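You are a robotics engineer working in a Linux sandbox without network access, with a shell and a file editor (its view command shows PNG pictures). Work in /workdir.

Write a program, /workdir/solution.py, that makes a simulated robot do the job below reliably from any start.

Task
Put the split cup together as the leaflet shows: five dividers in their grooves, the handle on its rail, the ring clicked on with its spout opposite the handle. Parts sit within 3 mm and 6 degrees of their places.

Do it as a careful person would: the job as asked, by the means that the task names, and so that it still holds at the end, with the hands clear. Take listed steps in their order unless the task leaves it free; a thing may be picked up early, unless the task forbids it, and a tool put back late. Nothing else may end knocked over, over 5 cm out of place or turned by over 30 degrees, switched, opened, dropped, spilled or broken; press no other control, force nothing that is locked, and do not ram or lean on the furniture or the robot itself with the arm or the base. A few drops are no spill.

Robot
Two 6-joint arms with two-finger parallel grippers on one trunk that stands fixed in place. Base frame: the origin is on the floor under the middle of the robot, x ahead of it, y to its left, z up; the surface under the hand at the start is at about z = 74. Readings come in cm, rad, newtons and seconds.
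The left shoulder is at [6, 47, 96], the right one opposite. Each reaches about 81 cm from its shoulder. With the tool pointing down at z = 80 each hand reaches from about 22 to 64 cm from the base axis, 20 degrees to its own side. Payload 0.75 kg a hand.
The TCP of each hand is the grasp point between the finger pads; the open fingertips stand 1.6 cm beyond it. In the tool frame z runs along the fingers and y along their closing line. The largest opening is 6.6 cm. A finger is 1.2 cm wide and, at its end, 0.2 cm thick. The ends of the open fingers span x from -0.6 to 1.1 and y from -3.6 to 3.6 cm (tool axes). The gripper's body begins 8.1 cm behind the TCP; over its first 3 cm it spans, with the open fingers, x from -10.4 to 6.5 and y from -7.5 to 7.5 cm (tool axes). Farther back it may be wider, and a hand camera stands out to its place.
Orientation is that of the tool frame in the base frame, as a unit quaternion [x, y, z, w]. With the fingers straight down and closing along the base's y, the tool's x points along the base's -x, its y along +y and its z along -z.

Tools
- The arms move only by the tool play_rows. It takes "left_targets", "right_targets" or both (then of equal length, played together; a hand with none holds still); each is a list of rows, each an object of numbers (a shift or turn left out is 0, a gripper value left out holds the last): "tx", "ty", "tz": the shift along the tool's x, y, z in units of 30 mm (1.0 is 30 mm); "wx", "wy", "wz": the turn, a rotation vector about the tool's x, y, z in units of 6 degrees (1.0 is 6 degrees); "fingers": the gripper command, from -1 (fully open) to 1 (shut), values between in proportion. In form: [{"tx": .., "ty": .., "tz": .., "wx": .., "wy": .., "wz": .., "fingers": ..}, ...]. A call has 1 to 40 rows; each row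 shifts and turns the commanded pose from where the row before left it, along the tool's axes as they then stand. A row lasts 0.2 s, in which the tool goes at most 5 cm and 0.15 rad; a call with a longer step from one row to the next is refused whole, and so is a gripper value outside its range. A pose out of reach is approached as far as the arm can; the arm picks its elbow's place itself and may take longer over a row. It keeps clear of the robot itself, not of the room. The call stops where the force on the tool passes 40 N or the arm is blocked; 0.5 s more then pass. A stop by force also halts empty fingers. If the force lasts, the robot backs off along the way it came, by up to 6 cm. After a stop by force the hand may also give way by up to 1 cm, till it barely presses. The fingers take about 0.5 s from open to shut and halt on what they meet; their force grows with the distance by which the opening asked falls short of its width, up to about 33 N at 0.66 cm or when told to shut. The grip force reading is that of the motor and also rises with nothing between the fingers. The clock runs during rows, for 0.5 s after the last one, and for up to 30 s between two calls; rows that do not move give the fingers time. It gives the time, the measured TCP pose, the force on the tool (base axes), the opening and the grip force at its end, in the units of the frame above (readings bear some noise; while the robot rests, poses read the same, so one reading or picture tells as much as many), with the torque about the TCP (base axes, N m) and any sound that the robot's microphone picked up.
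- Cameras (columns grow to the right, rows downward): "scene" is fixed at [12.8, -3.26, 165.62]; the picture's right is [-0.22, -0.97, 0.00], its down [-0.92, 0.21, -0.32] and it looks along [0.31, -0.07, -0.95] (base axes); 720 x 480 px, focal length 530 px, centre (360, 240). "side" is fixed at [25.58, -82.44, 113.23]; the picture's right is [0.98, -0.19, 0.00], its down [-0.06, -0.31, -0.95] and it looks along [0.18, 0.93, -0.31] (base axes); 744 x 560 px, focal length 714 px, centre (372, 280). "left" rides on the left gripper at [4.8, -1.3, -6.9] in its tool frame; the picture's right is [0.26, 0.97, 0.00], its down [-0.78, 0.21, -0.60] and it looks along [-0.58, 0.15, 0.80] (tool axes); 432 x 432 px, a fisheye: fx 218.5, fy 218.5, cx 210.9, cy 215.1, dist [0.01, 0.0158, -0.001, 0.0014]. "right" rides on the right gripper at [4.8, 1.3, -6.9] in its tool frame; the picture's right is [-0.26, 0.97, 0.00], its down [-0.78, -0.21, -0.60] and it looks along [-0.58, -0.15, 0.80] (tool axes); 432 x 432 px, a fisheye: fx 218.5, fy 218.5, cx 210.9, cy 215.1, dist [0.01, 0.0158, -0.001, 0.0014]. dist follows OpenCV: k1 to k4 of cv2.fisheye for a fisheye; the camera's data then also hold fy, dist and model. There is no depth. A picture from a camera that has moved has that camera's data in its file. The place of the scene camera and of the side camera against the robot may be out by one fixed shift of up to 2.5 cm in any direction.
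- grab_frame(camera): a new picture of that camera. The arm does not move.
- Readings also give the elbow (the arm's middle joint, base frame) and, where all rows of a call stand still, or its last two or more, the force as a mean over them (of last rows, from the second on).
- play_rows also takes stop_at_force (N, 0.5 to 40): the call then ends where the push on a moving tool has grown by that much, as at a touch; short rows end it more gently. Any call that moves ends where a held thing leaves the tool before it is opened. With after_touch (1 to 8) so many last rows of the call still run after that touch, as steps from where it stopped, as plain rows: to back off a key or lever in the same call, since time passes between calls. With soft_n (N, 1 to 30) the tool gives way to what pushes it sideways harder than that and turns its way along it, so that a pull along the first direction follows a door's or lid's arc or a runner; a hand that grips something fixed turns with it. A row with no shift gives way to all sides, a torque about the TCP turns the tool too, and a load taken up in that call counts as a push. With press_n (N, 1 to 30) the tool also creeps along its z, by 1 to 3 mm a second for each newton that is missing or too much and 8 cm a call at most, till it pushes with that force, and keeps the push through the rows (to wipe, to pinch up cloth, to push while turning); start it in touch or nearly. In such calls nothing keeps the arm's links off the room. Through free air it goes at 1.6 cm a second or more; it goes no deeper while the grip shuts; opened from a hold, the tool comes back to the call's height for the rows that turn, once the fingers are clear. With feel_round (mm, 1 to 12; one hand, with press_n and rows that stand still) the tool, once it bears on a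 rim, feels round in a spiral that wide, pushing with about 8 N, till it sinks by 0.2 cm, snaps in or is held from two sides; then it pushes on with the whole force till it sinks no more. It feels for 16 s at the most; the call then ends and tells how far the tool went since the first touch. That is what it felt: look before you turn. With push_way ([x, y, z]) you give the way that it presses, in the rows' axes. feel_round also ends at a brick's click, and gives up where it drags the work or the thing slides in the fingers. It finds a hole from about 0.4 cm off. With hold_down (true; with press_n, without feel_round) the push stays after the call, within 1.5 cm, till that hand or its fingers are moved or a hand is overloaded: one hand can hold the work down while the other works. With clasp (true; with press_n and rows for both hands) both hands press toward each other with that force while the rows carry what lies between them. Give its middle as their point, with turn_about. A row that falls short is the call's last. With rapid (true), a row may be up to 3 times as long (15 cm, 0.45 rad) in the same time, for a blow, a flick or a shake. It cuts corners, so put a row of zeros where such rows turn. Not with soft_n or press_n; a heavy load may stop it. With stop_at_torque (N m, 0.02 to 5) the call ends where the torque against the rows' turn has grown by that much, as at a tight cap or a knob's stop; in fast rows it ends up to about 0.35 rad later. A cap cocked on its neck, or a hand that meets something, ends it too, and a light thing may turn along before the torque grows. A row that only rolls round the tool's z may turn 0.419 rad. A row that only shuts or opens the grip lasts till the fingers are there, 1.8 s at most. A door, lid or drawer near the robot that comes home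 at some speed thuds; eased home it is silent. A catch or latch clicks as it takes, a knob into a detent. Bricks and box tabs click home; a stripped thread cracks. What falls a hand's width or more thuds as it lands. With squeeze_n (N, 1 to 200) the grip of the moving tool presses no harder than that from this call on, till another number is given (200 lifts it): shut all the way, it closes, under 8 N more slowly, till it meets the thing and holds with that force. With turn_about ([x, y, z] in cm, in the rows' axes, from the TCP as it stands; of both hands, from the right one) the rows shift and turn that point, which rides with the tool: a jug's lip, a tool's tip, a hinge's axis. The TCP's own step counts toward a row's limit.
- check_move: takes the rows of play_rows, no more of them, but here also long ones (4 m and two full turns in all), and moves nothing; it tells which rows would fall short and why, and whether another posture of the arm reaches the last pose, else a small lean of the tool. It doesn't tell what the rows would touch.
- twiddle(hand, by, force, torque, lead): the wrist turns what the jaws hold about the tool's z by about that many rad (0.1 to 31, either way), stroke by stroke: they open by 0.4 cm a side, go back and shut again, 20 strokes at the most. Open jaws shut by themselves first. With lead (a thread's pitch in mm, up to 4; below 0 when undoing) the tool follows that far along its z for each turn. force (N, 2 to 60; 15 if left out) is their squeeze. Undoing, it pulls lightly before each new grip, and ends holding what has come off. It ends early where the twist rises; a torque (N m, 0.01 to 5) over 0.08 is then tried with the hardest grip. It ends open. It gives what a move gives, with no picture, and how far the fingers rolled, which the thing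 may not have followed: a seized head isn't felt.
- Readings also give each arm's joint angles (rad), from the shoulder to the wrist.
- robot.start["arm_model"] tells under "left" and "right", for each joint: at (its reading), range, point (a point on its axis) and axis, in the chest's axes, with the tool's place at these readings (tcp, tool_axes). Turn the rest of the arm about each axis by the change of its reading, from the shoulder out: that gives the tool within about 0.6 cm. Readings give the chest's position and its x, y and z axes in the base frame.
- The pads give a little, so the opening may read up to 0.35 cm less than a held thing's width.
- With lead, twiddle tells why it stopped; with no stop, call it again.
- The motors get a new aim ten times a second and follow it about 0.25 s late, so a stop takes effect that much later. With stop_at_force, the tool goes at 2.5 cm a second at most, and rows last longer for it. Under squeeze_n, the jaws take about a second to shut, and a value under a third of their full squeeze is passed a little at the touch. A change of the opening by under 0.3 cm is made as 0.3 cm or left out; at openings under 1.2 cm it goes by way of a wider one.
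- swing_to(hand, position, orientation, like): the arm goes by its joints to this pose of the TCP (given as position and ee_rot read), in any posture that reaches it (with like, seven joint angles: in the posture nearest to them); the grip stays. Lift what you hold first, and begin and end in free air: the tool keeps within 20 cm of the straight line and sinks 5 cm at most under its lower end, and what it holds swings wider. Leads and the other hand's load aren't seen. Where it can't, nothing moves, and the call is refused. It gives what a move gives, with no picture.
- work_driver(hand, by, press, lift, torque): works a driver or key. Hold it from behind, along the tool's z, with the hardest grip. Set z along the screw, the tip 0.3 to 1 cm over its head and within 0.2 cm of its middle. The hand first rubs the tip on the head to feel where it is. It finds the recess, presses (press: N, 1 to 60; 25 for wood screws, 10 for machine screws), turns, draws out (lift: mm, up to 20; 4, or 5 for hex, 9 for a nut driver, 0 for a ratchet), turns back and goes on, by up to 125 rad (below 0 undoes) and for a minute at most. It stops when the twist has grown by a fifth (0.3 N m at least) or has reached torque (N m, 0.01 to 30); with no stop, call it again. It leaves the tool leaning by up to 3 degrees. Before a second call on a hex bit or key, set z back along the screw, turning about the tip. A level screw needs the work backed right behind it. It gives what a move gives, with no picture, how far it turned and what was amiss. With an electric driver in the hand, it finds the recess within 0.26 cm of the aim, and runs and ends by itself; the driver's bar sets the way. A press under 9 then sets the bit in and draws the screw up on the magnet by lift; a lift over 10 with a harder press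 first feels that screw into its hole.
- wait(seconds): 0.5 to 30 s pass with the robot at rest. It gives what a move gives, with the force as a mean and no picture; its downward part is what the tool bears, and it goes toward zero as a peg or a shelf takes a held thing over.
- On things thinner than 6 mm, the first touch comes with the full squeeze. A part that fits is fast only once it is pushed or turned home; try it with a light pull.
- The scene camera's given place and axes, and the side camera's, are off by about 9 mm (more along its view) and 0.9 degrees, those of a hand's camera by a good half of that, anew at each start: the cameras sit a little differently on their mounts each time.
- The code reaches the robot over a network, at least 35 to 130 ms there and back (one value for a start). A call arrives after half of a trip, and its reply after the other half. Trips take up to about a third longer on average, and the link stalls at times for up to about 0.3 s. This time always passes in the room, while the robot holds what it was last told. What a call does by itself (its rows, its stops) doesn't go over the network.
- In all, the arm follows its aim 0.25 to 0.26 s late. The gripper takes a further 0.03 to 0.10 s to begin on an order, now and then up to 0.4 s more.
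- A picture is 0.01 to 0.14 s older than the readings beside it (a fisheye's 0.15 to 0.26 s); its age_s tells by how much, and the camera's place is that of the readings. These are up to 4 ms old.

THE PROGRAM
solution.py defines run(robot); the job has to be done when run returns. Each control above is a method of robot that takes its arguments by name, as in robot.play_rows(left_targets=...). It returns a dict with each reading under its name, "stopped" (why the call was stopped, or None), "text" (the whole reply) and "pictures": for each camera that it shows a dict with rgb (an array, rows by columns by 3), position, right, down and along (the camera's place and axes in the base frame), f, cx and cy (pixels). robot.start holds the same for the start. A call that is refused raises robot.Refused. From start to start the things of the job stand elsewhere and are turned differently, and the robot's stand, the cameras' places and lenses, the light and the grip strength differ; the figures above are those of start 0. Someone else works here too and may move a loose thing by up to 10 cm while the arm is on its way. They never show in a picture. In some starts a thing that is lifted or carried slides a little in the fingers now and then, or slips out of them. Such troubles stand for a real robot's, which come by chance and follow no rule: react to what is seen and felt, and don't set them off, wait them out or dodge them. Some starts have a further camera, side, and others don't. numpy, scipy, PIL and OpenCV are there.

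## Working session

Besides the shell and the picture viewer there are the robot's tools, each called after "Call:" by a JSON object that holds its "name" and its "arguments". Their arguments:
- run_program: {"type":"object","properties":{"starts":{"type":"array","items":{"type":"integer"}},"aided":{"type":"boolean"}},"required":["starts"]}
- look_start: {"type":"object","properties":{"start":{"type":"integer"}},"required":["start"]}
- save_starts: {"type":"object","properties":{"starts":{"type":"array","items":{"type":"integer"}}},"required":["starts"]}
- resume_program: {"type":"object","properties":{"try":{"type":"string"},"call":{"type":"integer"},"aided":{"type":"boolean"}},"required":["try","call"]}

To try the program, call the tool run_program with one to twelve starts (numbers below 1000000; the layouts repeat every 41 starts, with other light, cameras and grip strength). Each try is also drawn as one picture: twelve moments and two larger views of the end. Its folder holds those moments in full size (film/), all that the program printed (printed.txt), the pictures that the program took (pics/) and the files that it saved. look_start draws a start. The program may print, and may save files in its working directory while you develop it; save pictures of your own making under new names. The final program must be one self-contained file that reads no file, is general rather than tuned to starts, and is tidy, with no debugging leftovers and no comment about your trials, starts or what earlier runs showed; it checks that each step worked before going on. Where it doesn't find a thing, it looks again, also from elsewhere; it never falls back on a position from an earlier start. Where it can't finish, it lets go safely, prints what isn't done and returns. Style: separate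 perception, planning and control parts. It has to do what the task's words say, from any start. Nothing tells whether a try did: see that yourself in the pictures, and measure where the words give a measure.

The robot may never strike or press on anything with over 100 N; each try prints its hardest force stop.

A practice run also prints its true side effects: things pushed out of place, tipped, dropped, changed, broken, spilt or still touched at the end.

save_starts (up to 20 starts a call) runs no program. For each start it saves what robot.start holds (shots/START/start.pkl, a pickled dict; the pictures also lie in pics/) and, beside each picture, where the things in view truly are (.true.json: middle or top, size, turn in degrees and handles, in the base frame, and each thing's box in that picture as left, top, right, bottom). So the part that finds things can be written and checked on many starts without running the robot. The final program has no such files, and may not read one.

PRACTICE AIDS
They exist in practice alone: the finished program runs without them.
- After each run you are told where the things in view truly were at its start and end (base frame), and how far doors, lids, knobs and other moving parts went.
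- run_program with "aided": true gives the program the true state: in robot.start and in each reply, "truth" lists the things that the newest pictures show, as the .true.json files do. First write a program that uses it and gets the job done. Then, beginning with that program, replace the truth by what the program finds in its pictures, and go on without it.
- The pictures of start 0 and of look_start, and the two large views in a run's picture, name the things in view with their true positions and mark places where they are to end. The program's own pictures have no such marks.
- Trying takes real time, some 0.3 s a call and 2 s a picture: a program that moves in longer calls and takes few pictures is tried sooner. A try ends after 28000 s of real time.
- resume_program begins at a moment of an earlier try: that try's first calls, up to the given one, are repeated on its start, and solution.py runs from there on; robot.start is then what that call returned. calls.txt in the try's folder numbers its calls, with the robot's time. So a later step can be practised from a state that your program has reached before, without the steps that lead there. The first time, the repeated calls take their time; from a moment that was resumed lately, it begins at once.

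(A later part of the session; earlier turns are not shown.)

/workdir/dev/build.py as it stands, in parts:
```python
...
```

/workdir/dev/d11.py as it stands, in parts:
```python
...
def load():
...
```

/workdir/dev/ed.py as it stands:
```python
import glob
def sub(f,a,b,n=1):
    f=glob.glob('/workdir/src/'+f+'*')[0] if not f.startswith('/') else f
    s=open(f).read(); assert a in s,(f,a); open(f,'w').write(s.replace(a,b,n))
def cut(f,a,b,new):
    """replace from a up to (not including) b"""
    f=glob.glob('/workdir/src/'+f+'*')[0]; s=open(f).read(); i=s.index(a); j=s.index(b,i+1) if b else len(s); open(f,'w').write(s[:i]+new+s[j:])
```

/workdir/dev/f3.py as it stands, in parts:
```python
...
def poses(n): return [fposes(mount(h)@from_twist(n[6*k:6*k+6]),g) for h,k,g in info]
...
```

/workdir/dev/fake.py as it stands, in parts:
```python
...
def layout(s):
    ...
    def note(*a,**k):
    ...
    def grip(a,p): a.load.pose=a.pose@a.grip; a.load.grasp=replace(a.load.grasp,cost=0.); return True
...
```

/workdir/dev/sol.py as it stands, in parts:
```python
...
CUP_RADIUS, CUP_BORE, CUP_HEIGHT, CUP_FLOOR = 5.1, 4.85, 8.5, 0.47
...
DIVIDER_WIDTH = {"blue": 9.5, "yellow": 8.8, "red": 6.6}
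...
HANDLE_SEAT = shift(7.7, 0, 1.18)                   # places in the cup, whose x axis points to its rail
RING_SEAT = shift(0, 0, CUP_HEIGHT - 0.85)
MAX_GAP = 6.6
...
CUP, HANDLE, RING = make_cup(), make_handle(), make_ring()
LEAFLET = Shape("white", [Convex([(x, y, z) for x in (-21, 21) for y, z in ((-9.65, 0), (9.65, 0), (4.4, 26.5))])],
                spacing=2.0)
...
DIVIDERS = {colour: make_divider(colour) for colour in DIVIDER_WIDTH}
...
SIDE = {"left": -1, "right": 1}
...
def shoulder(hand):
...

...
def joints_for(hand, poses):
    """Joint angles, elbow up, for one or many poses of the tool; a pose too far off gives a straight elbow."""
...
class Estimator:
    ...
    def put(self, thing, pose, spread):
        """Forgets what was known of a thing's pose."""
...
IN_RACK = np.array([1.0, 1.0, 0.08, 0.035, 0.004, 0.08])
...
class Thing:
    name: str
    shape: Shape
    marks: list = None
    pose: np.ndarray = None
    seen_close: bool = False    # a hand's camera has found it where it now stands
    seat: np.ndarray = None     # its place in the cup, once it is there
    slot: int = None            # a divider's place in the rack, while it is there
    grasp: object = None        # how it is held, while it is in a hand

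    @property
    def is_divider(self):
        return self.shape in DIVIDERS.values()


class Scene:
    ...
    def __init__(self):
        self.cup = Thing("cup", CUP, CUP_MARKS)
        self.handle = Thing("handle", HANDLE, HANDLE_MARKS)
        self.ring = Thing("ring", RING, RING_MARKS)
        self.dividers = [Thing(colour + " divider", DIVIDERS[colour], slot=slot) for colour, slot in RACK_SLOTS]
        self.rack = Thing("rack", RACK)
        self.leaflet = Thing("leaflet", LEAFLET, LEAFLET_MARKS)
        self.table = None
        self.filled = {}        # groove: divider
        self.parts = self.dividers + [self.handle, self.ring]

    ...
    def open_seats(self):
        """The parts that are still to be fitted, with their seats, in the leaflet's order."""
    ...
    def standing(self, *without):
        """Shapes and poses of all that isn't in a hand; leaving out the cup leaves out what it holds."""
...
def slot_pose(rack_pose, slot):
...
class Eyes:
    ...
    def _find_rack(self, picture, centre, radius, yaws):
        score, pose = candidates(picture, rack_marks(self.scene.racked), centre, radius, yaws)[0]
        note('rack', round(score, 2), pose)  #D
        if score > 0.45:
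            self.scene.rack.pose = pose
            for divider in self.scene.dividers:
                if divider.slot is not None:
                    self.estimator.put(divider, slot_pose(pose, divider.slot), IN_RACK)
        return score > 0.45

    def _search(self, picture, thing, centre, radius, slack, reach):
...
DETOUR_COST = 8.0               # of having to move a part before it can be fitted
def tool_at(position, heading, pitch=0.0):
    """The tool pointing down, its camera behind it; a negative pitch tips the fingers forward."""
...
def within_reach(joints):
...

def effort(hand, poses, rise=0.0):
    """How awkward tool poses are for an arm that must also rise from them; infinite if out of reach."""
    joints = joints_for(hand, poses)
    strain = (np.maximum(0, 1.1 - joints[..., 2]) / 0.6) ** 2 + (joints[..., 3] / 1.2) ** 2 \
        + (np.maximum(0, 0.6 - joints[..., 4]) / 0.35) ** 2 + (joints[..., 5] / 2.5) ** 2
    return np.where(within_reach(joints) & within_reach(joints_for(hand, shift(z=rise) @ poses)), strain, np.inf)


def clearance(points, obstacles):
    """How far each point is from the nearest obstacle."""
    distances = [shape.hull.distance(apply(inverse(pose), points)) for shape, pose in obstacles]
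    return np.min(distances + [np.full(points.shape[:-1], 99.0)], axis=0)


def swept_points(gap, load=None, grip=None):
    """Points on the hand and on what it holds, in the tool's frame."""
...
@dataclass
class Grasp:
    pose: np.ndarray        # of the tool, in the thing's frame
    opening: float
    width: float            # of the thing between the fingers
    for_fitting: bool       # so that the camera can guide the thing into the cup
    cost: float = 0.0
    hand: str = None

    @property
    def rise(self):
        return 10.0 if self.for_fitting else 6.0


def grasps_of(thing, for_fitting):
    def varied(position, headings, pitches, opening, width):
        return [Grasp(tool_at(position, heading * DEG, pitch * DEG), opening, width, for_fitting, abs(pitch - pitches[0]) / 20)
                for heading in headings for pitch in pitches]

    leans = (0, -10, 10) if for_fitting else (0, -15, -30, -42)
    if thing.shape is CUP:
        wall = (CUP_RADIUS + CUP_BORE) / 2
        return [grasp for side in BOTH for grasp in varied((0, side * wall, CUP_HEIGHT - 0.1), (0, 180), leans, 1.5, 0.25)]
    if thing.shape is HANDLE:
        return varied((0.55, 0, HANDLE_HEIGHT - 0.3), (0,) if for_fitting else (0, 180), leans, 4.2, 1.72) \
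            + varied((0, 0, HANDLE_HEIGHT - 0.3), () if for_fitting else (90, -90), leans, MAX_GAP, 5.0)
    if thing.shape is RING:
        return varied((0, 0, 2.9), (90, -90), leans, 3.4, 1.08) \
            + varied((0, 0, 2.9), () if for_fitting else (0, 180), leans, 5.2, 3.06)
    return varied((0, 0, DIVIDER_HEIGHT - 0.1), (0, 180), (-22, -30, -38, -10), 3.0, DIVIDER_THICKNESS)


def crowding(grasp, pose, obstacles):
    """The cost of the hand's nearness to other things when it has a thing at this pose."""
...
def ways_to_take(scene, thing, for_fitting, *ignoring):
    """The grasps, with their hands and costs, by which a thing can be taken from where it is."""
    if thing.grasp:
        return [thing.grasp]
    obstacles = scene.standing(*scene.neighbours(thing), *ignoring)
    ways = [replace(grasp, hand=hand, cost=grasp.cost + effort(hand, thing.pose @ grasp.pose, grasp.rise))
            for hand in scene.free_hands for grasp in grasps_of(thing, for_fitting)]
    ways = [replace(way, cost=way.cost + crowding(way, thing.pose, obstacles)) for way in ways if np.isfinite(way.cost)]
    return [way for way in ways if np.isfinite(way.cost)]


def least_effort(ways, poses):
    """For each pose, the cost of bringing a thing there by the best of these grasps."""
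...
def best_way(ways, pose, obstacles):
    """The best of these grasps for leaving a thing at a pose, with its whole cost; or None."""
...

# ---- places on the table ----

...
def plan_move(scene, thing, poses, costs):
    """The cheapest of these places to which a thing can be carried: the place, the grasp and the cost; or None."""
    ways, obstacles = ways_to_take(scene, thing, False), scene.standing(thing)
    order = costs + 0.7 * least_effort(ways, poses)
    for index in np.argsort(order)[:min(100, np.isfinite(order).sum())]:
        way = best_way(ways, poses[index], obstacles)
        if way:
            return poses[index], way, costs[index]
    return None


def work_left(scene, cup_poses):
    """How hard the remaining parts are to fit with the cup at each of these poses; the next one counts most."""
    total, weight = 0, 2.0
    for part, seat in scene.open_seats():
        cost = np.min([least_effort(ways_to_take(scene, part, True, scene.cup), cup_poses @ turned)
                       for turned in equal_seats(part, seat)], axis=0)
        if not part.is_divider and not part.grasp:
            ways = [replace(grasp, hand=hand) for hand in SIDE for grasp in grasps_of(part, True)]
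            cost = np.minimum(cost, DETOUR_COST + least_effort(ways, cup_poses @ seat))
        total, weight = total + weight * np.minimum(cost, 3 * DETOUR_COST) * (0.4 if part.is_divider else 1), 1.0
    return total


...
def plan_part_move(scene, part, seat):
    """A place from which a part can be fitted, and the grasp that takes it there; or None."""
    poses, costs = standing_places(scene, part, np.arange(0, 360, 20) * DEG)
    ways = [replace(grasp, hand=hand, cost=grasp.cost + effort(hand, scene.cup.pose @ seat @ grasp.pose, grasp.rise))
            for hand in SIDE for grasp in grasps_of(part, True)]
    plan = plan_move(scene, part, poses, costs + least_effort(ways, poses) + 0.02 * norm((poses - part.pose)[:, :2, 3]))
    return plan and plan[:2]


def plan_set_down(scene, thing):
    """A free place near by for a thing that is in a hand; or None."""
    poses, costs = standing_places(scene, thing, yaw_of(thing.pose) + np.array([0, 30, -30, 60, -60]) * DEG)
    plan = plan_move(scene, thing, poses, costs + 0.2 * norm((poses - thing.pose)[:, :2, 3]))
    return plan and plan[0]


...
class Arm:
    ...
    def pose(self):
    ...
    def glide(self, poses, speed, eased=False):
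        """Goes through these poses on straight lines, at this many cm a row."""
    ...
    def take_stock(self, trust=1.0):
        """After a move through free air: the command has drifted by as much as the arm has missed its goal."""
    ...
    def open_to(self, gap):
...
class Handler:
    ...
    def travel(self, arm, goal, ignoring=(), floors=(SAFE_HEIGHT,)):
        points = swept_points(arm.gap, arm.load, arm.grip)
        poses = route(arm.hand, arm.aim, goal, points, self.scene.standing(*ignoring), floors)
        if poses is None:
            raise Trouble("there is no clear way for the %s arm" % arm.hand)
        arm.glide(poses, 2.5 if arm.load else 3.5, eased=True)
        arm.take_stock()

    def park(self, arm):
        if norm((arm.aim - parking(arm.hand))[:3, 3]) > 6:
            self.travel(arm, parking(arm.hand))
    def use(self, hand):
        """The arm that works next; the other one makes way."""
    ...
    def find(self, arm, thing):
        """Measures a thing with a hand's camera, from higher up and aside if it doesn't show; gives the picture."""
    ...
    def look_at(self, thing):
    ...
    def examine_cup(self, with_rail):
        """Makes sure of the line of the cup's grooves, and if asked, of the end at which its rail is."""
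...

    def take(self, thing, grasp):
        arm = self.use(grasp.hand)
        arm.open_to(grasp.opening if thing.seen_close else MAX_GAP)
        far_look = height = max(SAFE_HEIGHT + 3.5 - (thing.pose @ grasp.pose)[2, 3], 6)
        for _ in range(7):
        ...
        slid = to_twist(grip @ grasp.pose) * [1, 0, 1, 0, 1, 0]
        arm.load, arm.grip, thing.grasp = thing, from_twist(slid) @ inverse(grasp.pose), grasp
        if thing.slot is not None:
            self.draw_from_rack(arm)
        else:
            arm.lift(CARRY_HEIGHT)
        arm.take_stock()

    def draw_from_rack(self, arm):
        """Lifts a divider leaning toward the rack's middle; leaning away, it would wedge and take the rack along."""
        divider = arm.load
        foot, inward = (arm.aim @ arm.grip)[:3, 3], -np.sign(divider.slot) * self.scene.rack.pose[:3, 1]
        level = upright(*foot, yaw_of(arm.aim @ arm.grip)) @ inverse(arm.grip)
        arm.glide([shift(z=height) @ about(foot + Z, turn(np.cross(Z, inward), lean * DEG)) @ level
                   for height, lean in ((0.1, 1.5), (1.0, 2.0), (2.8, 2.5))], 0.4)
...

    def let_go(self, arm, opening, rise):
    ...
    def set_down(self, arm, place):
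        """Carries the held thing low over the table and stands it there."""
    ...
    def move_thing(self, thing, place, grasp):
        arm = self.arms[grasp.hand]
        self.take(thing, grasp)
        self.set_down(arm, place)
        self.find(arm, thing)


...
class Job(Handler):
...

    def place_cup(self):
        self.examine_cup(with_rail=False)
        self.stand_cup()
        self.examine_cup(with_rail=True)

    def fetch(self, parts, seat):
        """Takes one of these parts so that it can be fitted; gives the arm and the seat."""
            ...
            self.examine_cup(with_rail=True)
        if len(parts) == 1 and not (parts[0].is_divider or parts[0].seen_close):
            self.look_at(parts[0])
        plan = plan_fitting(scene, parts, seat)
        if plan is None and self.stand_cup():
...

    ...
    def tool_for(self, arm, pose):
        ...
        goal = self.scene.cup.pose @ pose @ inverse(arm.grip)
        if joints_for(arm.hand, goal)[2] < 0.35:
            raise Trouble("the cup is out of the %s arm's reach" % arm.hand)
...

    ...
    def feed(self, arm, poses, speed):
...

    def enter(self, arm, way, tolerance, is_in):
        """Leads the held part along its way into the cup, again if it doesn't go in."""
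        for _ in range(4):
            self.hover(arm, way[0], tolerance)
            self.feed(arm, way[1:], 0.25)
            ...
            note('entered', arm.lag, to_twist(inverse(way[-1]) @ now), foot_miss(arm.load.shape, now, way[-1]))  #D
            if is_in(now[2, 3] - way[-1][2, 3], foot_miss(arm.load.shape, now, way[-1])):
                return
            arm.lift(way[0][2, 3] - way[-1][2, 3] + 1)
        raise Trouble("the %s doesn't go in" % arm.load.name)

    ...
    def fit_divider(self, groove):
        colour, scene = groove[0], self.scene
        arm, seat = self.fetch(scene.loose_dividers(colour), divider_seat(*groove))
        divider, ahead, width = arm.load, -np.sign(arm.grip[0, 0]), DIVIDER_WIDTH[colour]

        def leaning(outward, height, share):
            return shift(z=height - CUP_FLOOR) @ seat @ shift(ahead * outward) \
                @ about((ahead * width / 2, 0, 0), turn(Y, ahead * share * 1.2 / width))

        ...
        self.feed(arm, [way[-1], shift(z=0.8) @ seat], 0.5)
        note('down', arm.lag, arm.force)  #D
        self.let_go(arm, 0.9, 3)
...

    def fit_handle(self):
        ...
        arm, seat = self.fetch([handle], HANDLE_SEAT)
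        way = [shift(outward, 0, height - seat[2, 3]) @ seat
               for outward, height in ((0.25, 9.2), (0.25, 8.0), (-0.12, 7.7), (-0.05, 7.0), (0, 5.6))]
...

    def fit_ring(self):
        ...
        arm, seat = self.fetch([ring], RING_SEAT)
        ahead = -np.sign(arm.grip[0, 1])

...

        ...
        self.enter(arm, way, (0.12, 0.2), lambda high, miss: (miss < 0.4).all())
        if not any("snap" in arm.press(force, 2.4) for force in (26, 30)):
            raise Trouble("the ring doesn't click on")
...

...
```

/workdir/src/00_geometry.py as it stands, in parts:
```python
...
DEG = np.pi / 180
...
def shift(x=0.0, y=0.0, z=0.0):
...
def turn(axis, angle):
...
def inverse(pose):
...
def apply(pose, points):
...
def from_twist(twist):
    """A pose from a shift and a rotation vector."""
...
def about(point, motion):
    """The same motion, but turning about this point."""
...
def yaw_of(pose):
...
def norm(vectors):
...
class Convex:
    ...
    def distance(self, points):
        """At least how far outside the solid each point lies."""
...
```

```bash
            self._play([{"fingers": 1 - 2 * gap / MAX_GAP}] * 2)''')
sub('50','''        self.load, self.grip = None''','''        self.opening = None             # the gap last asked for
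        self.load, self.grip = None''')
sub('50','''                self.command, self.goal = tool_pose(self.hand, self.joints), self.joints
''','''                self.command, self.goal, self.opening = tool_pose(self.hand, self.joints), self.joints, None
''')
cut('35','''    def spot(self, picture, thing):''','''    # ---- searching''','''    def spot(self, picture, thing):
        """Looks for a thing all over the table; tells whether it is there."""
        if thing is self.scene.rack:
            return self._find_rack(picture, (42, 10), 32, np.arange(-180, 0, 4) * DEG)
        best = self._search(picture, thing, (42, -6), 40, [0.5, 0.5, 0.3, 0.01, 0.01, 0.2], 4)
        pose = picture.pose @ best.pose
        note('spot', thing.name, best, pose)  #D
        if best.support < 0.5:
            return False
        if not thing.seen_close or norm((pose - thing.pose)[:2, 3]) > 4:
            self._settle_on(thing, pose)
            thing.seen_close = False
        return True

''')
E
cat > fake.py <<'E'
"""kinematic dry run of the task logic on all layouts"""
import sys,json,pickle,time,glob,collections
import numpy as np, sol
from sol import *
def layout(s):
    st=pickle.load(open(f'/workdir/shots/{s}/start.pkl','rb')); T={}
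    for f in glob.glob(f'/workdir/shots/{s}/pics/*.true.json'):
        d=json.load(open(f)); d=d if isinstance(d,list) else d['things']
        for t in d: T[t['name']]=t
    P=lambda n,dx=0:upright(*T[n]['centre'][:2],TABLE,T[n]['yaw']*DEG)@shift(dx)
    return st,dict(cup=P('split cup',-.65),ring=P('spout ring',.95),handle=P('cup handle'),rack=P('divider rack'),leaflet=P('split cup leaflet') if 'split cup leaflet' in T else None)
def dry(s,seed=0,verbose=False):
    st,W=layout(s); rng=np.random.default_rng(seed*100+s); log=[]
    if seed:
        for _ in range(50):
            k=rng.choice(['cup','cup','ring','handle','rack']); a=rng.uniform(0,7); p=shift(*rng.uniform(4,10)*np.array([np.cos(a),np.sin(a)]))@W[k]
            S=dict(cup=CUP,ring=RING,handle=HANDLE,rack=RACK,leaflet=LEAFLET)
            pts=apply(p,np.vstack([S[k].corners,S[k].points]))*[1,1,0]+[0,0,74.9]
            if clearance(pts,[(S[o],W[o]) for o in W if o!=k and W[o] is not None]).min()>1.5 and pts[:,0].min()>W0(st)+1: W[k]=p; log.append('moved '+k); break
    class R:
        start=st
        def grab_frame(s,camera): return st
    def note(*a,**k):
        if verbose: print(*[x if not isinstance(x,np.ndarray) else x.round(1).tolist() if x.ndim<2 else x[:3,3].round(1).tolist()+[round(yaw_of(x)/DEG)] for y in a for x in (y if isinstance(y,tuple) else [y])])
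        if a[0]=='TROUBLE': log.append(str(a[1]))
    sol.note=note; sol.print=lambda *a:None
    job=Job(R()); sc=job.scene; est=job.estimator; e=job.eyes
    def play(arm,rows,**o):
        arm.joints=arm.goal
        if 'fingers' in rows[0]: arm.gap=max(arm.opening,job.width)
        return 'snap'
    Arm._play=play; Arm.rest=lambda a:None; job.width=0
    take0=job.take
    def take(t,g):
        job.width=g.width; take0(t,g); log.append(t.name[0]+g.hand[0].upper()+('' if g.for_fitting else '*')+'%.1f'%g.cost); job.width=0
    job.take=take
    sd0=job.set_down
    def sd(arm,place):
        t=arm.load; sd0(arm,place); W[t.name]=place@upright(*rng.normal(0,.4,2),0,rng.normal(0,.03))
    job.set_down=sd
    e.calibrate=lambda a:True; e.picture=lambda a:None
    def furn(p): sc.table=table_outline(p); sc.leaflet.pose=W['leaflet']
    e.spot_furniture=furn; off=rng.normal(0,1.2,2)
    def setp(t,p):
        if t is sc.rack:
            t.pose=p
            for d in sc.dividers:
                if d.slot is not None: d.pose=slot_pose(p,d.slot)
        else: t.pose=p
    def spot(p,t): setp(t,shift(*off)@W[t.name]); return True
    def locate(a,p,t,search=True):
        t.seen_close=True; t=sc.rack if t.is_divider else t; setp(t,W[t.name]); return True
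    def grip(a,p): a.load.pose=a.pose@a.grip; a.load.grasp=replace(a.load.grasp,cost=0.); return True
    e.spot=spot; e.locate=locate; e.measure_grip=grip
    e.cup_votes=lambda a,p:5*np.exp(-(wrap(CUP_YAWS-yaw_of(W['cup']))/.05)**2)
    try: job.assemble(); ok=True
    except Trouble as t: ok=False
    return ok,log,W
def W0(st): return 18
if __name__=='__main__':
    starts=eval(sys.argv[1]); seeds=eval(sys.argv[2]); v=len(sys.argv)>3 and sys.argv[3]=='v'; bad=0
    for seed in seeds:
        for s in starts:
            t=time.time(); ok,log,W=dry(s,seed,v); bad+=not ok
            if not ok or len(sys.argv)>3 or any(len(l)>12 for l in log): print(s,seed,ok,' '.join(log)[:330],W['cup'][:2,3].round().tolist(),round(yaw_of(W['cup'])/DEG),'%.0fs'%(time.time()-t),flush=True)
    print('bad',bad)
E
python3 build.py h_log.py; timeout 550 python3 fake.py 'range(14)' '[0]' a
```

```text
0 0 True bR0.7 yR0.6 yR1.4 rR0.6 rR0.8 hR0.4 rR0.7 [35.0, -11.0] -19 3s
1 0 False cR*0.4 bL0.4 yL0.3 yL0.3 rL0.3 the cup is out of the left arm's reach the cup is out of the left arm's reach the cup is out of the left arm's reach the cup is out of the left arm's reach the cup is out of the left arm's reach the cup is out of the left arm's reach [34.0, -8.0] -58 3s
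2 0 True cL*0.3 bL0.5 yL0.6 yL1.8 rL0.5 rL0.5 hR3.1 rR0.1 [31.0, 2.0] -57 2s
3 0 True cL*0.4 bL0.6 yL0.7 yL0.7 rL0.7 rL0.7 hL*0.1 hR0.4 rR0.2 [26.0, -4.0] 104 4s
4 0 True cL*0.2 bL0.9 yL0.8 yL1.0 rL0.9 rL1.0 hL2.2 rR0.9 [32.0, 1.0] -78 3s
5 0 True cR*0.2 bL0.7 yL0.6 yL0.8 rL0.7 rL0.8 hR*1.7 hR0.9 rR0.1 [32.0, -4.0] -58 4s
6 0 False cR*0.3 bL0.5 the cup is out of the left arm's reach the cup is out of the left arm's reach the cup is out of the left arm's reach the cup is out of the left arm's reach the cup is out of the left arm's reach the cup is out of the left arm's reach [43.0, -7.0] 122 2s
7 0 True cR*0.7 bL0.6 yL0.5 yL0.7 rL0.6 rL0.7 hR0.9 rR0.4 [30.0, -6.0] 104 3s
8 0 True bL0.8 yL0.8 yL0.8 rL0.9 rL0.8 hR1.6 rR0.7 [36.0, -1.0] -170 3s
9 0 False cR*0.5 bL0.2 yL0.2 yL0.3 rL0.2 rL0.3 the cup is out of the left arm's reach the cup is out of the left arm's reach the cup is out of the left arm's reach the cup is out of the left arm's reach the cup is out of the left arm's reach the cup is out of the left arm's reach [34.0, -7.0] -43 3s
10 0 False cR*0.6 bL0.5 yL0.5 yL0.6 rL0.5 the cup is out of the left arm's reach the cup is out of the left arm's reach the cup is out of the left arm's reach the cup is out of the left arm's reach the cup is out of the left arm's reach the cup is out of the left arm's reach [34.0, -8.0] 120 3s
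11 0 False cL*2.5 bL0.8 yL0.8 cL*0.3 the yellow divider can't be brought to the cup the yellow divider can't be brought to the cup the yellow divider can't be brought to the cup the yellow divider can't be brought to the cup the yellow divider can't be brought to the cup the yellow divider can't be brought to the cup [40.0, 0.0] -45 7s
12 0 False cR*0.7 bL0.8 yL0.5 yL1.1 rL0.6 rL0.9 the cup is out of the left arm's reach the cup is out of the left arm's reach the cup is out of the left arm's reach the cup is out of the left arm's reach the cup is out of the left arm's reach the cup is out of the left arm's reach [30.0, -10.0] 93 2s
13 0 True cL*2.3 the blue divider has to be taken another way bL0.8 yL0.7 yL0.9 rL0.8 rL0.8 hL1.4 rR0.7 [26.0, 4.0] -43 3s
bad 6
```

```bash
cd /workdir/dev; python3 - <<'E'
from ed import *
cut('40','def effort','def clearance','''def effort(hand, poses):
    """How awkward tool poses are for an arm; infinite if out of reach."""
    joints = joints_for(hand, poses)
    strain = (np.maximum(0, 1.1 - joints[..., 2]) / 0.6) ** 2 + (joints[..., 3] / 1.2) ** 2 \\
        + (np.maximum(0, 0.6 - joints[..., 4]) / 0.35) ** 2 + (joints[..., 5] / 2.5) ** 2
    return np.where(within_reach(joints), strain, np.inf)


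''')
sub('40','''
    @property
    def rise(self):
        return 10.0 if self.for_fitting else 6.0
''','''

def entry_way(shape, tool):
    """The poses, relative to its seat, through which a part goes into the cup when the tool has this pose on it.

    The part first meets the cup on the side far from the camera, and that side guides the rest in.
    """
    ahead = -np.sign(tool[:2, 0])
    if shape is HANDLE:
        return [shift(outward, 0, height - HANDLE_SEAT[2, 3])
                for outward, height in ((0.25, 9.2), (0.25, 8.0), (-0.12, 7.7), (-0.05, 7.0), (0, 5.6))]
    if shape is RING:
        return [shift(0, ahead[1] * outward, height - RING_SEAT[2, 3])
                @ about((0, ahead[1] * 5.2, 0), turn(X, -ahead[1] * lean * DEG))
                for outward, height, lean in ((0.35, 9.3, 9), (0.35, 8.1, 9), (-0.2, 8.05, 9), (-0.15, 7.9, 3.6), (0, 7.6, 0))]
    width = DIVIDER_WIDTH[shape.colour]
    return [shift(ahead[0] * outward, 0, height - CUP_FLOOR) @ about((ahead[0] * width / 2, 0, 0), turn(Y, ahead[0] * raised / width))
            for outward, height, raised in ((-0.3, 9.3, 1.2), (-0.3, 7.7, 1.2), (0.12, 7.5, 1.2), (0.12, 6.8, 0.6), (0.03, 5.8, 0))]


def table_effort(way, poses):
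    """How awkward it is to take or leave a thing at these poses."""
    return (effort(way.hand, poses @ way.pose) + effort(way.hand, shift(z=4) @ poses @ way.pose)) / 2


def seat_effort(way, shape, seats):
    """How awkward it is to fit a part at these seats."""
    above = shift(z=1) @ entry_way(shape, way.pose)[0]
    return (effort(way.hand, seats @ way.pose) + 2 * effort(way.hand, seats @ above @ way.pose)) / 3
''')
cut('40','def grasps_of','    leans =','''def grasps_of(thing, for_fitting, hands=SIDE):
    def varied(position, headings, pitches, opening, width):
        return [Grasp(hand, tool_at(position, heading * DEG, pitch * DEG), opening, width, for_fitting, abs(pitch - pitches[0]) / 20)
                for hand in hands for heading in headings for pitch in pitches]

''')
sub('40','''class Grasp:
''','''class Grasp:
    hand: str
''')
sub('40','''    cost: float = 0.0
    hand: str = None
''','''    cost: float
''')
cut('40','    ways = [replace(grasp, hand=hand, cost=grasp.cost + effort(hand, thing.pose','# ---- places','''    ways = with_costs(grasps_of(thing, for_fitting, scene.free_hands), lambda way: table_effort(way, thing.pose))
    return with_costs(ways, lambda way: crowding(way, thing.pose, obstacles))


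def with_costs(ways, further_cost):
    """Those grasps that remain possible with a further cost, cheapest first."""
    ways = [replace(way, cost=way.cost + further_cost(way)) for way in ways]
    return sorted((way for way in ways if np.isfinite(way.cost)), key=lambda way: way.cost)


def cheapest(ways, further_costs):
    """The least cost over these grasps, for each of many places."""
    return functools.reduce(np.minimum, (way.cost + further_costs(way) for way in ways), np.inf)


def equal_seats(part, seat):
    return [seat, seat @ turn(Z, np.pi)] if part.is_divider else [seat]


def plan_fitting(scene, parts, seat):
    """The part, the seat and the grasp with which a place in the cup is easiest to fill; or None."""
    options = []
    for part in [part for part in parts if part.grasp] or parts:
        ways, obstacles = ways_to_take(scene, part, True), scene.standing(part, scene.cup)
        for turned in equal_seats(part, seat):
            end = scene.cup.pose @ turned
            options += [(part, turned, way)
                        for way in with_costs(ways, lambda way: seat_effort(way, part.shape, end) + crowding(way, end, obstacles))]
    return min(options, key=lambda option: option[2].cost, default=None)


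''')
sub('40','''    order = costs + 0.7 * least_effort(ways, poses)
''','''    order = costs + 0.7 * cheapest(ways, lambda way: table_effort(way, poses))
''')
sub('40','''        way = best_way(ways, poses[index], obstacles)
        if way:
            return poses[index], way, costs[index]
''','''        for way in with_costs(ways, lambda way: table_effort(way, poses[index]) + crowding(way, poses[index], obstacles)):
            return poses[index], way, costs[index]
''')
cut('40','''        cost = np.min([least_effort''','''        total, weight =''','''        def seating(way):
            return np.min([seat_effort(way, part.shape, cup_poses @ turned) for turned in equal_seats(part, seat)], axis=0)

        cost = cheapest(ways_to_take(scene, part, True, scene.cup), seating)
        if not part.is_divider and not part.grasp:
            cost = np.minimum(cost, DETOUR_COST + cheapest(grasps_of(part, True), seating))
''')
cut('40','''    ways = [replace(grasp, hand=hand, cost=grasp.cost + effort(hand, scene.cup''','''    return plan and plan[:2]''','''    ways = with_costs(grasps_of(part, True), lambda way: seat_effort(way, part.shape, scene.cup.pose @ seat))
    costs += cheapest(ways, lambda way: table_effort(way, poses)) + 0.02 * norm((poses - part.pose)[:, :2, 3])
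    plan = plan_move(scene, part, poses, costs)
''')
sub('60','''    def enter(self, arm, way, tolerance, is_in):
        """Leads the held part along its way into the cup, again if it doesn't go in."""
        for _ in range(4):
''','''    def enter(self, arm, seat, tolerance, is_in):
        """Leads the held part a little way into the cup, again if it doesn't go in; gives its pose there."""
        for _ in range(4):
            way = [seat @ pose for pose in entry_way(arm.load.shape, inverse(arm.grip))]
''')
sub('60','''way[-1])):
                return
''','''way[-1])):
                return way[-1]
''')
cut('60','        divider, ahead, width =',"        note('down'",'''        divider = arm.load
        entered = self.enter(arm, seat, (0.2, 0.12), lambda high, miss: high < 0.8 and miss[1] < 0.3)
        self.feed(arm, [entered, shift(z=0.8) @ seat], 0.5)
''')
cut('60','        way = [shift(outward, 0, height',"        note('down'",'''        entered = self.enter(arm, seat, (0.15, 0.07), lambda high, miss: high < 0.8 and (miss < 0.3).all())
        self.feed(arm, [entered, shift(z=-0.2) @ seat], 0.5)
''')
cut('60','        ahead = -np.sign(arm.grip[0, 1])','        if not any("snap"','''        self.enter(arm, seat, (0.12, 0.2), lambda high, miss: (miss < 0.4).all())
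''')
sub('60','''        if joints_for(arm.hand, goal)[2] < 0.35:''','''        if joints_for(arm.hand, goal)[2] < 0.3:''')
sub('/workdir/dev/fake.py',"' '.join(log)[:330]","' '.join(l for i,l in enumerate(log) if i==0 or l!=log[i-1])[:330]")
E
python3 build.py h_log.py; timeout 550 python3 fake.py 'range(40)' '[0]' a
```

```text
0 0 True bR0.6 yR0.5 yR0.9 rR0.5 rR0.7 hR0.4 rR0.7 [35.0, -11.0] -19 3s
1 0 True cR*0.5 bL0.3 yL0.3 rL0.3 rL0.4 hR0.6 rR0.4 [34.0, -2.0] -58 4s
2 0 True cL*0.3 bL0.4 yL0.5 yL0.9 rL0.4 rL0.5 hR3.1 rR0.5 [31.0, 2.0] -57 3s
3 0 True cL*0.4 bL0.5 yL0.5 yL0.8 rL0.6 rL0.8 hL*0.1 hR0.5 rR0.1 [26.0, -4.0] 104 5s
4 0 True cL*0.2 bL0.8 yL0.7 yL0.9 rL0.8 rL0.9 hL1.6 rR1.0 [31.0, 4.0] -63 3s
5 0 True cR*0.2 bL0.7 yL0.6 yL0.8 rL0.7 rL0.8 hR*1.7 hR0.9 rR0.1 [32.0, -4.0] -58 4s
6 0 True cR*0.1 bL0.2 yL0.2 rL0.2 hR0.7 rR0.1 [28.0, -3.0] 107 3s
7 0 True cR*0.8 bL0.6 yL0.5 yL0.6 rL0.6 hR1.0 rR0.3 [30.0, -4.0] 119 3s
8 0 True bL0.7 yL0.9 yL0.7 rL2.0 rL0.6 hR1.6 rR1.1 [36.0, -1.0] -170 3s
9 0 True cR*0.1 bR0.7 yR0.5 cR*0.7 yL0.6 rL0.4 rL1.2 hR2.5 rR0.1 [30.0, -8.0] -45 4s
10 0 True cR*0.8 bR0.6 yR0.6 yL1.0 rR0.7 rR1.1 hR0.5 rR0.2 [32.0, -8.0] 105 4s
11 0 True cL*2.1 bL0.8 yL0.8 yL1.3 rL0.7 rL0.8 hR1.7 cL*0.9 rR0.6 [40.0, -6.0] 15 3s
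12 0 True cL*0.8 bL0.5 yL0.4 yL0.7 rL0.6 hR1.9 rR0.2 [30.0, -6.0] 123 3s
13 0 True cL*2.3 the blue divider has to be taken another way bL0.6 yL0.6 yL0.7 rL0.6 rL0.7 hL1.3 rR0.7 [26.0, 4.0] -73 3s
14 0 True cR*0.6 bL0.4 yL0.5 rL0.7 rL0.4 hL0.9 rR0.6 [35.0, -1.0] 164 3s
15 0 True bR0.3 yR0.7 yR0.8 rR0.6 rR0.7 hR1.8 rR0.8 [46.0, -7.0] -117 3s
16 0 True cL*0.0 bL0.6 yL0.5 yL0.7 rL0.5 rL0.6 hR2.8 rR0.4 [27.0, 2.0] 108 2s
17 0 True bL0.6 yL0.5 yL0.7 rL0.5 rL0.7 hL2.6 rR0.7 [27.0, 5.0] -89 3s
18 0 True bR0.4 yR0.3 yR1.3 rR0.3 rR0.9 hR0.9 rR0.1 [41.0, -17.0] 84 4s
19 0 True cR*0.4 bL0.7 yL0.6 yL0.8 rL0.7 rL0.8 hR1.7 rR0.2 [30.0, -4.0] -59 4s
20 0 True bR1.5 yR1.1 yR1.9 rR1.1 rR1.5 hR0.5 rR0.4 [45.0, -17.0] -41 4s
21 0 True bL0.4 yR0.2 yL0.4 rL0.3 hR1.4 rR0.7 [24.0, -4.0] -84 3s
22 0 True bL0.5 yL0.4 yL0.7 rL0.4 rL0.9 hR0.5 rR0.7 [31.0, -4.0] 81 3s
23 0 True bL0.9 yL0.9 yL1.0 rL0.9 rL1.0 hR0.4 rR1.2 [25.0, 4.0] -20 3s
24 0 False cR*0.5 bL0.6 yL0.7 the yellow divider can't be brought to the cup [30.0, -4.0] 119 10s
25 0 True bL0.9 yL1.0 yL0.9 rL1.7 rL0.9 hR1.5 rR1.9 [42.0, 1.0] -86 3s
26 0 True cR*0.3 cL*3.1 the blue divider has to be taken another way bL0.2 yL0.2 yL1.7 rL0.2 rL0.3 cL*1.2 hR0.6 rR0.0 [37.0, -10.0] -30 5s
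27 0 True cR*0.5 bL0.3 yL0.3 rL0.3 hR0.6 rR0.3 [34.0, -3.0] -59 3s
28 0 True bR0.3 yR0.2 yL0.8 rR0.2 rR0.7 hR1.8 rR0.6 [28.0, -9.0] -110 5s
29 0 True bR0.8 yR0.5 yR1.7 rR0.6 rR1.3 hL*1.7 hR0.6 rR1.0 [39.0, -12.0] -59 6s
30 0 False cR*0.2 bL0.8 yL0.6 the yellow divider can't be brought to the cup [30.0, -2.0] 105 11s
31 0 True cL*1.0 bL0.6 yL0.5 yL0.7 rL0.6 rL0.7 hR1.8 rR0.6 [30.0, 0.0] 121 3s
32 0 True bL0.7 yL0.6 yL0.8 rL0.7 rL0.8 hR*3.1 hL1.0 rR1.0 [33.0, 2.0] 88 5s
33 0 True cR*0.4 bL0.3 yL0.3 yL0.4 rL0.3 rL0.5 hR0.5 rR0.6 [32.0, -4.0] -48 5s
34 0 True cR*0.6 bL0.3 yL0.4 rL0.4 rL0.7 hR0.4 rR0.2 [33.0, -5.0] -44 4s
35 0 True cR*0.9 bL0.3 yL0.4 yL0.3 rL1.0 rL0.3 hR1.8 rR0.0 [33.0, -6.0] 137 4s
36 0 False bL0.9 yL1.3 the yellow divider can't be brought to the cup [32.0, -7.0] -99 9s
37 0 True cL*0.5 bL0.5 yL0.5 rL0.5 hR*1.9 hR0.4 rR0.7 [28.0, -5.0] 122 5s
38 0 True cL*3.4 bL0.3 yL0.2 yL0.3 rL0.3 hL*2.9 hL0.6 cL*1.2 rR0.6 [40.0, -8.0] -28 6s
39 0 True cR*0.2 bL0.3 yL0.3 yL0.4 rL0.5 hR*4.6 hR0.8 rR0.4 [34.0, -4.0] -62 4s
bad 3
```

```bash
cd /workdir/dev; cat > t10.py <<'E'
from fake import *
for s in eval(sys.argv[1]):
    st,W=layout(s); print(s,W['rack'][:2,3].round(1),round(yaw_of(W['rack'])/DEG),W['leaflet'] is not None and W['leaflet'][:2,3].round(1))
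    for slot in (2,-2):
        p=slot_pose(W['rack'],slot); t=Thing('y',DIVIDERS['yellow'])
        print('  ',p[:2,3].round(1),round(norm((p[:3,3]-shoulder('left'))[:2]),1))
        if not any(np.isfinite(table_effort(g,p)) for g in grasps_of(t,True)) or 1:
          print('     ',[(joints_for('left',p@g.pose)[2:].round(1).tolist(), W['leaflet'] is not None and round(clearance(apply(p@g.pose,swept_points(3.)),[(LEAFLET,W['leaflet'])]).min(),1)) for g in grasps_of(t,True,['left'])[::3]])
E
python3 t10.py '(24,30,36)'
```

```text
24 [48. 15.] -122 False
   [55.1 10.5] 61.2
      [([0.2, 0.4, 1.7, -1.6], False), ([0.2, 0.2, 1.7, -1.5], False), ([0.2, -0.6, 1.8, 1.8], False)]
   [40.9 19.5] 44.4
      [([1.7, 0.5, 1.0, -1.9], False), ([1.7, 0.2, 1.0, -1.7], False), ([1.5, -0.6, 1.3, 2.2], False)]
30 [49.5  9.5] -118 False
   [56.9  5.6] 65.7
      [([0.2, 0.4, 1.6, -1.5], False), ([0.2, 0.2, 1.6, -1.4], False), ([0.2, -0.6, 1.8, 1.8], False)]
   [42.1 13.4] 49.3
      [([1.5, 0.5, 1.0, -1.7], False), ([1.5, 0.2, 1.0, -1.5], False), ([1.2, -0.6, 1.5, 2.2], False)]
36 [46.  13.3] -118 False
   [53.4  9.4] 60.5
      [([0.5, 0.4, 1.5, -1.5], False), ([0.4, 0.2, 1.6, -1.4], False), ([0.2, -0.6, 1.8, 1.8], False)]
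   [38.6 17.2] 44.1
      [([1.8, 0.5, 0.9, -1.8], False), ([1.7, 0.2, 0.9, -1.5], False), ([1.5, -0.6, 1.4, 2.3], False)]
```

```bash
cd /workdir/dev; python3 - <<'E'
from ed import *
sub('40','def plan_set_down','''def plan_rack_move(scene):
    """A divider, a grasp and how far to slide the rack along its length by them; None if it may stay.

    The rack is slid to bring its far end within reach, and back once that isn't needed.
    """
    racked = [divider for divider in scene.dividers if divider.slot is not None]
    if not racked:
        return None
    slides = np.arange(-12, 13)
    poses = np.array([scene.rack.pose @ shift(y=slide) for slide in slides])
    outline = np.array([apply(pose, [(x, y, 0.9) for x in (-4.8, 0, 4.8) for y in np.linspace(-10.5, 10.5, 8)]) for pose in poses])
    room = np.minimum(clearance(outline, scene.standing(scene.rack, *racked)), 2 - scene.table.distance(outline)).min(1)
    costs = 0.8 * np.maximum(0, np.abs(slides + scene.rack_slid) - 2.5) + 0.05 * np.abs(slides)
    for divider in racked:
        costs += np.minimum(20, cheapest(grasps_of(divider, True), lambda way: table_effort(way, slot_pose(poses, divider.slot))))
    for index in np.argsort(costs):
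        passed = (slides * slides[index] > 0) & (np.abs(slides) <= abs(slides[index]))
        if costs[index] < costs[slides == 0] - 1.5 and room[passed].min() > min(1.5, room[slides == 0] - 0.2):
            options = [(divider, way, slides[index]) for divider in racked
                       for way in with_costs(ways_to_take(scene, divider, True),
                                             lambda way: table_effort(way, slot_pose(poses[index], divider.slot)))]
            if options:
                return min(options, key=lambda option: option[1].cost)
    return None


def plan_set_down''')
sub('35','''        self.table = None
''','''        self.table = None
        self.rack_slid = 0      # how far the robot has slid the rack along its length
''')
sub('35','''            self.scene.rack.pose = pose
            for divider in self.scene.dividers:
                if divider.slot is not None:
                    self.estimator.put(divider, slot_pose(pose, divider.slot), IN_RACK)
        return score > 0.45
''','''            self.place_rack(pose)
        return score > 0.45

    def place_rack(self, pose):
        self.scene.rack.pose = pose
        for divider in self.scene.dividers:
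            if divider.slot is not None:
                self.estimator.put(divider, slot_pose(pose, divider.slot), IN_RACK)
                divider.seen_close = False
''')
sub('60','''    def take(self, thing, grasp):
        arm = self.use(grasp.hand)
        arm.open_to(grasp.opening if thing.seen_close else MAX_GAP)
''','''    def grip(self, thing, grasp):
        """Shuts a hand on a thing; gives the arm."""
        arm = self.use(grasp.hand)
        arm.open_to(grasp.opening if thing.seen_close else MAX_GAP)
''')
sub('60','''thing, from_twist(slid) @ inverse(grasp.pose), grasp
''','''thing, from_twist(slid) @ inverse(grasp.pose), grasp
        return arm

    def take(self, thing, grasp):
        arm = self.grip(thing, grasp)
''')
sub('60','''        arm.take_stock()

    def draw_from_rack''','''        arm.take_stock()
        return arm

    def draw_from_rack''')
sub('60','''        arm = self.arms[grasp.hand]
        self.take(thing, grasp)
        self.set_down(arm, place)
        self.find(arm, thing)
''','''        arm = self.take(thing, grasp)
        self.set_down(arm, place)
        self.find(arm, thing)

    def slide_rack(self, divider, grasp, distance):
        """Slides the rack along its length by one of its dividers."""
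        arm, rack = self.grip(divider, grasp), self.scene.rack
        try:
            arm.glide([shift(*distance * rack.pose[:3, 1]) @ arm.aim], 0.4, eased=True)
            self.scene.rack_slid += distance
        finally:
            if arm.load:
                self.let_go(arm, grasp.opening, 6)
        self.eyes.place_rack(rack.pose @ shift(y=distance))
        self.find(arm, divider)
''')
sub('60','''        if len(parts) == 1 and not (parts[0].is_divider or parts[0].seen_close):
            self.look_at(parts[0])
''','''        if not (parts[0].is_divider or parts[0].seen_close):
            self.look_at(parts[0])
''')
sub('60','''        colour, scene = groove[0], self.scene
''','''        colour, scene = groove[0], self.scene
        if len(scene.free_hands) == 2:
            move = plan_rack_move(scene)
            if move:
                self.slide_rack(*move)
''')
sub('60','''    def place_cup(self):
        self.examine_cup(with_rail=False)
''','''    def place_cup(self):
        for thing in (self.scene.ring, self.scene.handle, self.scene.dividers[0]):
            if not thing.seen_close:
                self.look_at(thing)
        self.examine_cup(with_rail=False)
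''')
sub('40','''    total, weight = 0, 2.0
    for part, seat in scene.open_seats():
''','''    total, weight = 0, 2.0
    for part, seat in scene.open_seats():
''')
sub('/workdir/dev/fake.py','''    take0=job.take
    def take(t,g):
        job.width=g.width; take0(t,g); log.append(t.name[0]+g.hand[0].upper()+('' if g.for_fitting else '*')+'%.1f'%g.cost); job.width=0
    job.take=take
''','''    take0=job.grip
    def take(t,g):
        job.width=g.width; a=take0(t,g); log.append(t.name[0]+g.hand[0].upper()+('' if g.for_fitting else '*')+'%.1f'%g.cost); job.width=0; return a
    job.grip=take
    pr=e.place_rack
    def place_rack(p): log.append('S%.0f'%(inverse(W['rack'])@p)[1,3]); W['rack']=p; pr(p)
    e.place_rack=place_rack
''')
E
python3 build.py h_log.py; (timeout 550 python3 fake.py 'range(20)' '[0]' a > /tmp/a.txt & timeout 550 python3 fake.py 'range(20,40)' '[0]' a > /tmp/b.txt; wait); cat /tmp/a.txt /tmp/b.txt | grep "S\|False\|the\|bad"
```

```text
bad 0
24 0 True cR*0.5 bL1.3 S-3 bL0.6 yL0.7 yL0.9 rL0.7 hR*2.1 hR0.3 rR0.1 [30.0, -4.0] 119 6s
30 0 True cR*0.2 rL1.2 S-6 bL0.6 yL0.7 yL1.1 rL1.2 S4 rL0.6 rL1.0 hR2.2 rR0.2 [30.0, -0.0] 105 4s
36 0 True rL1.1 S-2 bL1.0 yL1.4 yL1.1 rL1.8 rL0.9 hR1.2 rR0.3 [32.0, -7.0] -99 4s
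38 0 True cR*0.5 bL2.2 yR0.8 yL1.3 rR0.9 rL2.0 hL*2.9 the handle can't be brought to the cup hR*2.9 hR0.4 rR0.5 [38.0, -8.0] -44 7s
bad 0
```

```bash
cd /workdir/dev; (timeout 570 python3 fake.py 'range(40)' '[1,3]' > /tmp/a.txt & timeout 570 python3 fake.py 'range(40)' '[2,4]' > /tmp/b.txt; wait); cat /tmp/a.txt /tmp/b.txt
```

```text
2 1 False moved ring cL*0.3 bL0.5 yL0.6 yL0.9 rL0.4 rL0.5 the handle can't be brought to the cup [32.0, 2.0] -58 12s
8 1 False moved cup cR*1.0 cR*0.2 bL2.7 yR0.8 cR*0.1 yL2.3 rL1.5 rR1.9 cR*0.2 the handle can't be brought to the cup [53.0, -32.0] -18 11s
11 1 False moved ring cL*2.1 bL0.8 yL0.8 yL1.3 rL0.7 rL0.8 hR1.6 the ring can't be brought to the cup [40.0, 9.0] -89 10s
20 1 False moved cup bR1.2 yR1.2 yR1.8 rR1.5 rR1.4 hR*0.1 the handle can't be brought to the cup hR*0.0 the handle can't be brought to the cup hR*0.0 the handle can't be brought to the cup hR*0.0 the handle can't be brought to the cup hR*0.0 the handle can't be brought to the cup hR*0.0 the handle can't be brought to the cup [50.0, -15.0] -41 13s
38 1 False moved handle cR*0.5 bL2.3 yR0.8 yL1.7 rR0.9 rL2.1 the handle can't be brought to the cup [38.0, -8.0] -44 10s
2 3 False moved handle cL*0.4 bL0.9 yL0.5 yL0.9 rL0.5 rL1.1 the handle can't be brought to the cup [33.0, 0.0] -72 10s
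11 3 False moved cup cR*1.4 bL1.1 yL1.3 yL1.6 rL1.3 rL1.4 the handle can't be brought to the cup [38.0, -5.0] -61 11s
38 3 False moved ring cL*3.4 bL0.3 yL0.2 yL0.3 rL0.3 hL*2.9 hL0.6 the ring can't be brought to the cup [46.0, 29.0] 0 10s
bad 8
2 2 False moved cup cL*1.8 bL0.6 yL0.5 yL0.9 rL0.7 rL0.5 the handle can't be brought to the cup [33.0, 2.0] -61 11s
38 2 False moved handle cR*0.5 bL2.0 yR0.8 yL1.3 rR0.9 rL2.0 the handle can't be brought to the cup [38.0, -8.0] -42 10s
12 4 True moved handle cL*0.5 bL0.5 yL0.4 yL0.6 rL0.5 rL0.6 hL*0.2 the handle can't be brought to the cup cR*0.2 hL1.2 rR0.5 [30.0, 0.0] 60 7s
38 4 False moved rack cR*0.4 bL1.4 yR0.9 the yellow divider can't be brought to the cup [38.0, -10.0] -61 9s
bad 3
```

```bash
cd /workdir; ls; wc -l src/*; ls dev; ls runs | tail -20
```

```text
dev
pics
runs
shots
solution.py
src
start0
view
  199 src/00_geometry.py
  102 src/10_models.py
  415 src/20_perception.py
  147 src/30_kinematics.py
  276 src/35_scene.py
  297 src/40_planning.py
  160 src/50_control.py
  400 src/60_task.py
 1996 total
__pycache__
build.py
c1.py
cases.py
cm0.pkl
cm16.pkl
cm3.pkl
cm5.pkl
crop.py
cupM.pkl
cupviews.pkl
cupviews2.pkl
d11.py
data0.py
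ed.py
f1.py
f2.pkl
f2.py
f3.pkl
f3.py
f4.py
fake.py
g1.py
geo.py
grips.py
h_data.py
h_log.py
h_probe.py
h_settle.py
handle.pkl
kin0.py
lib0.py
m1.py
m2.py
m3.py
m4.py
m5.py
m6.py
moved.py
r1.pkl
r1.py
r2.py
refine.py
ring.pkl
sheet.py
show.py
sol.py
src_v1
t.py
t1.py
t10.py
t2.py
t3.py
t3x.py
t4.py
t5.py
t6.py
t7.py
t8.py
t9.py
tab.py
viz.py
014_start0
015_start0
016_start0
016_start1
016_start2
017_start0
018_start0
018_start10
018_start11
018_start12
018_start2
018_start3
018_start4
018_start5
018_start6
018_start7
018_start8
018_start9
019_start7
020_start7
```

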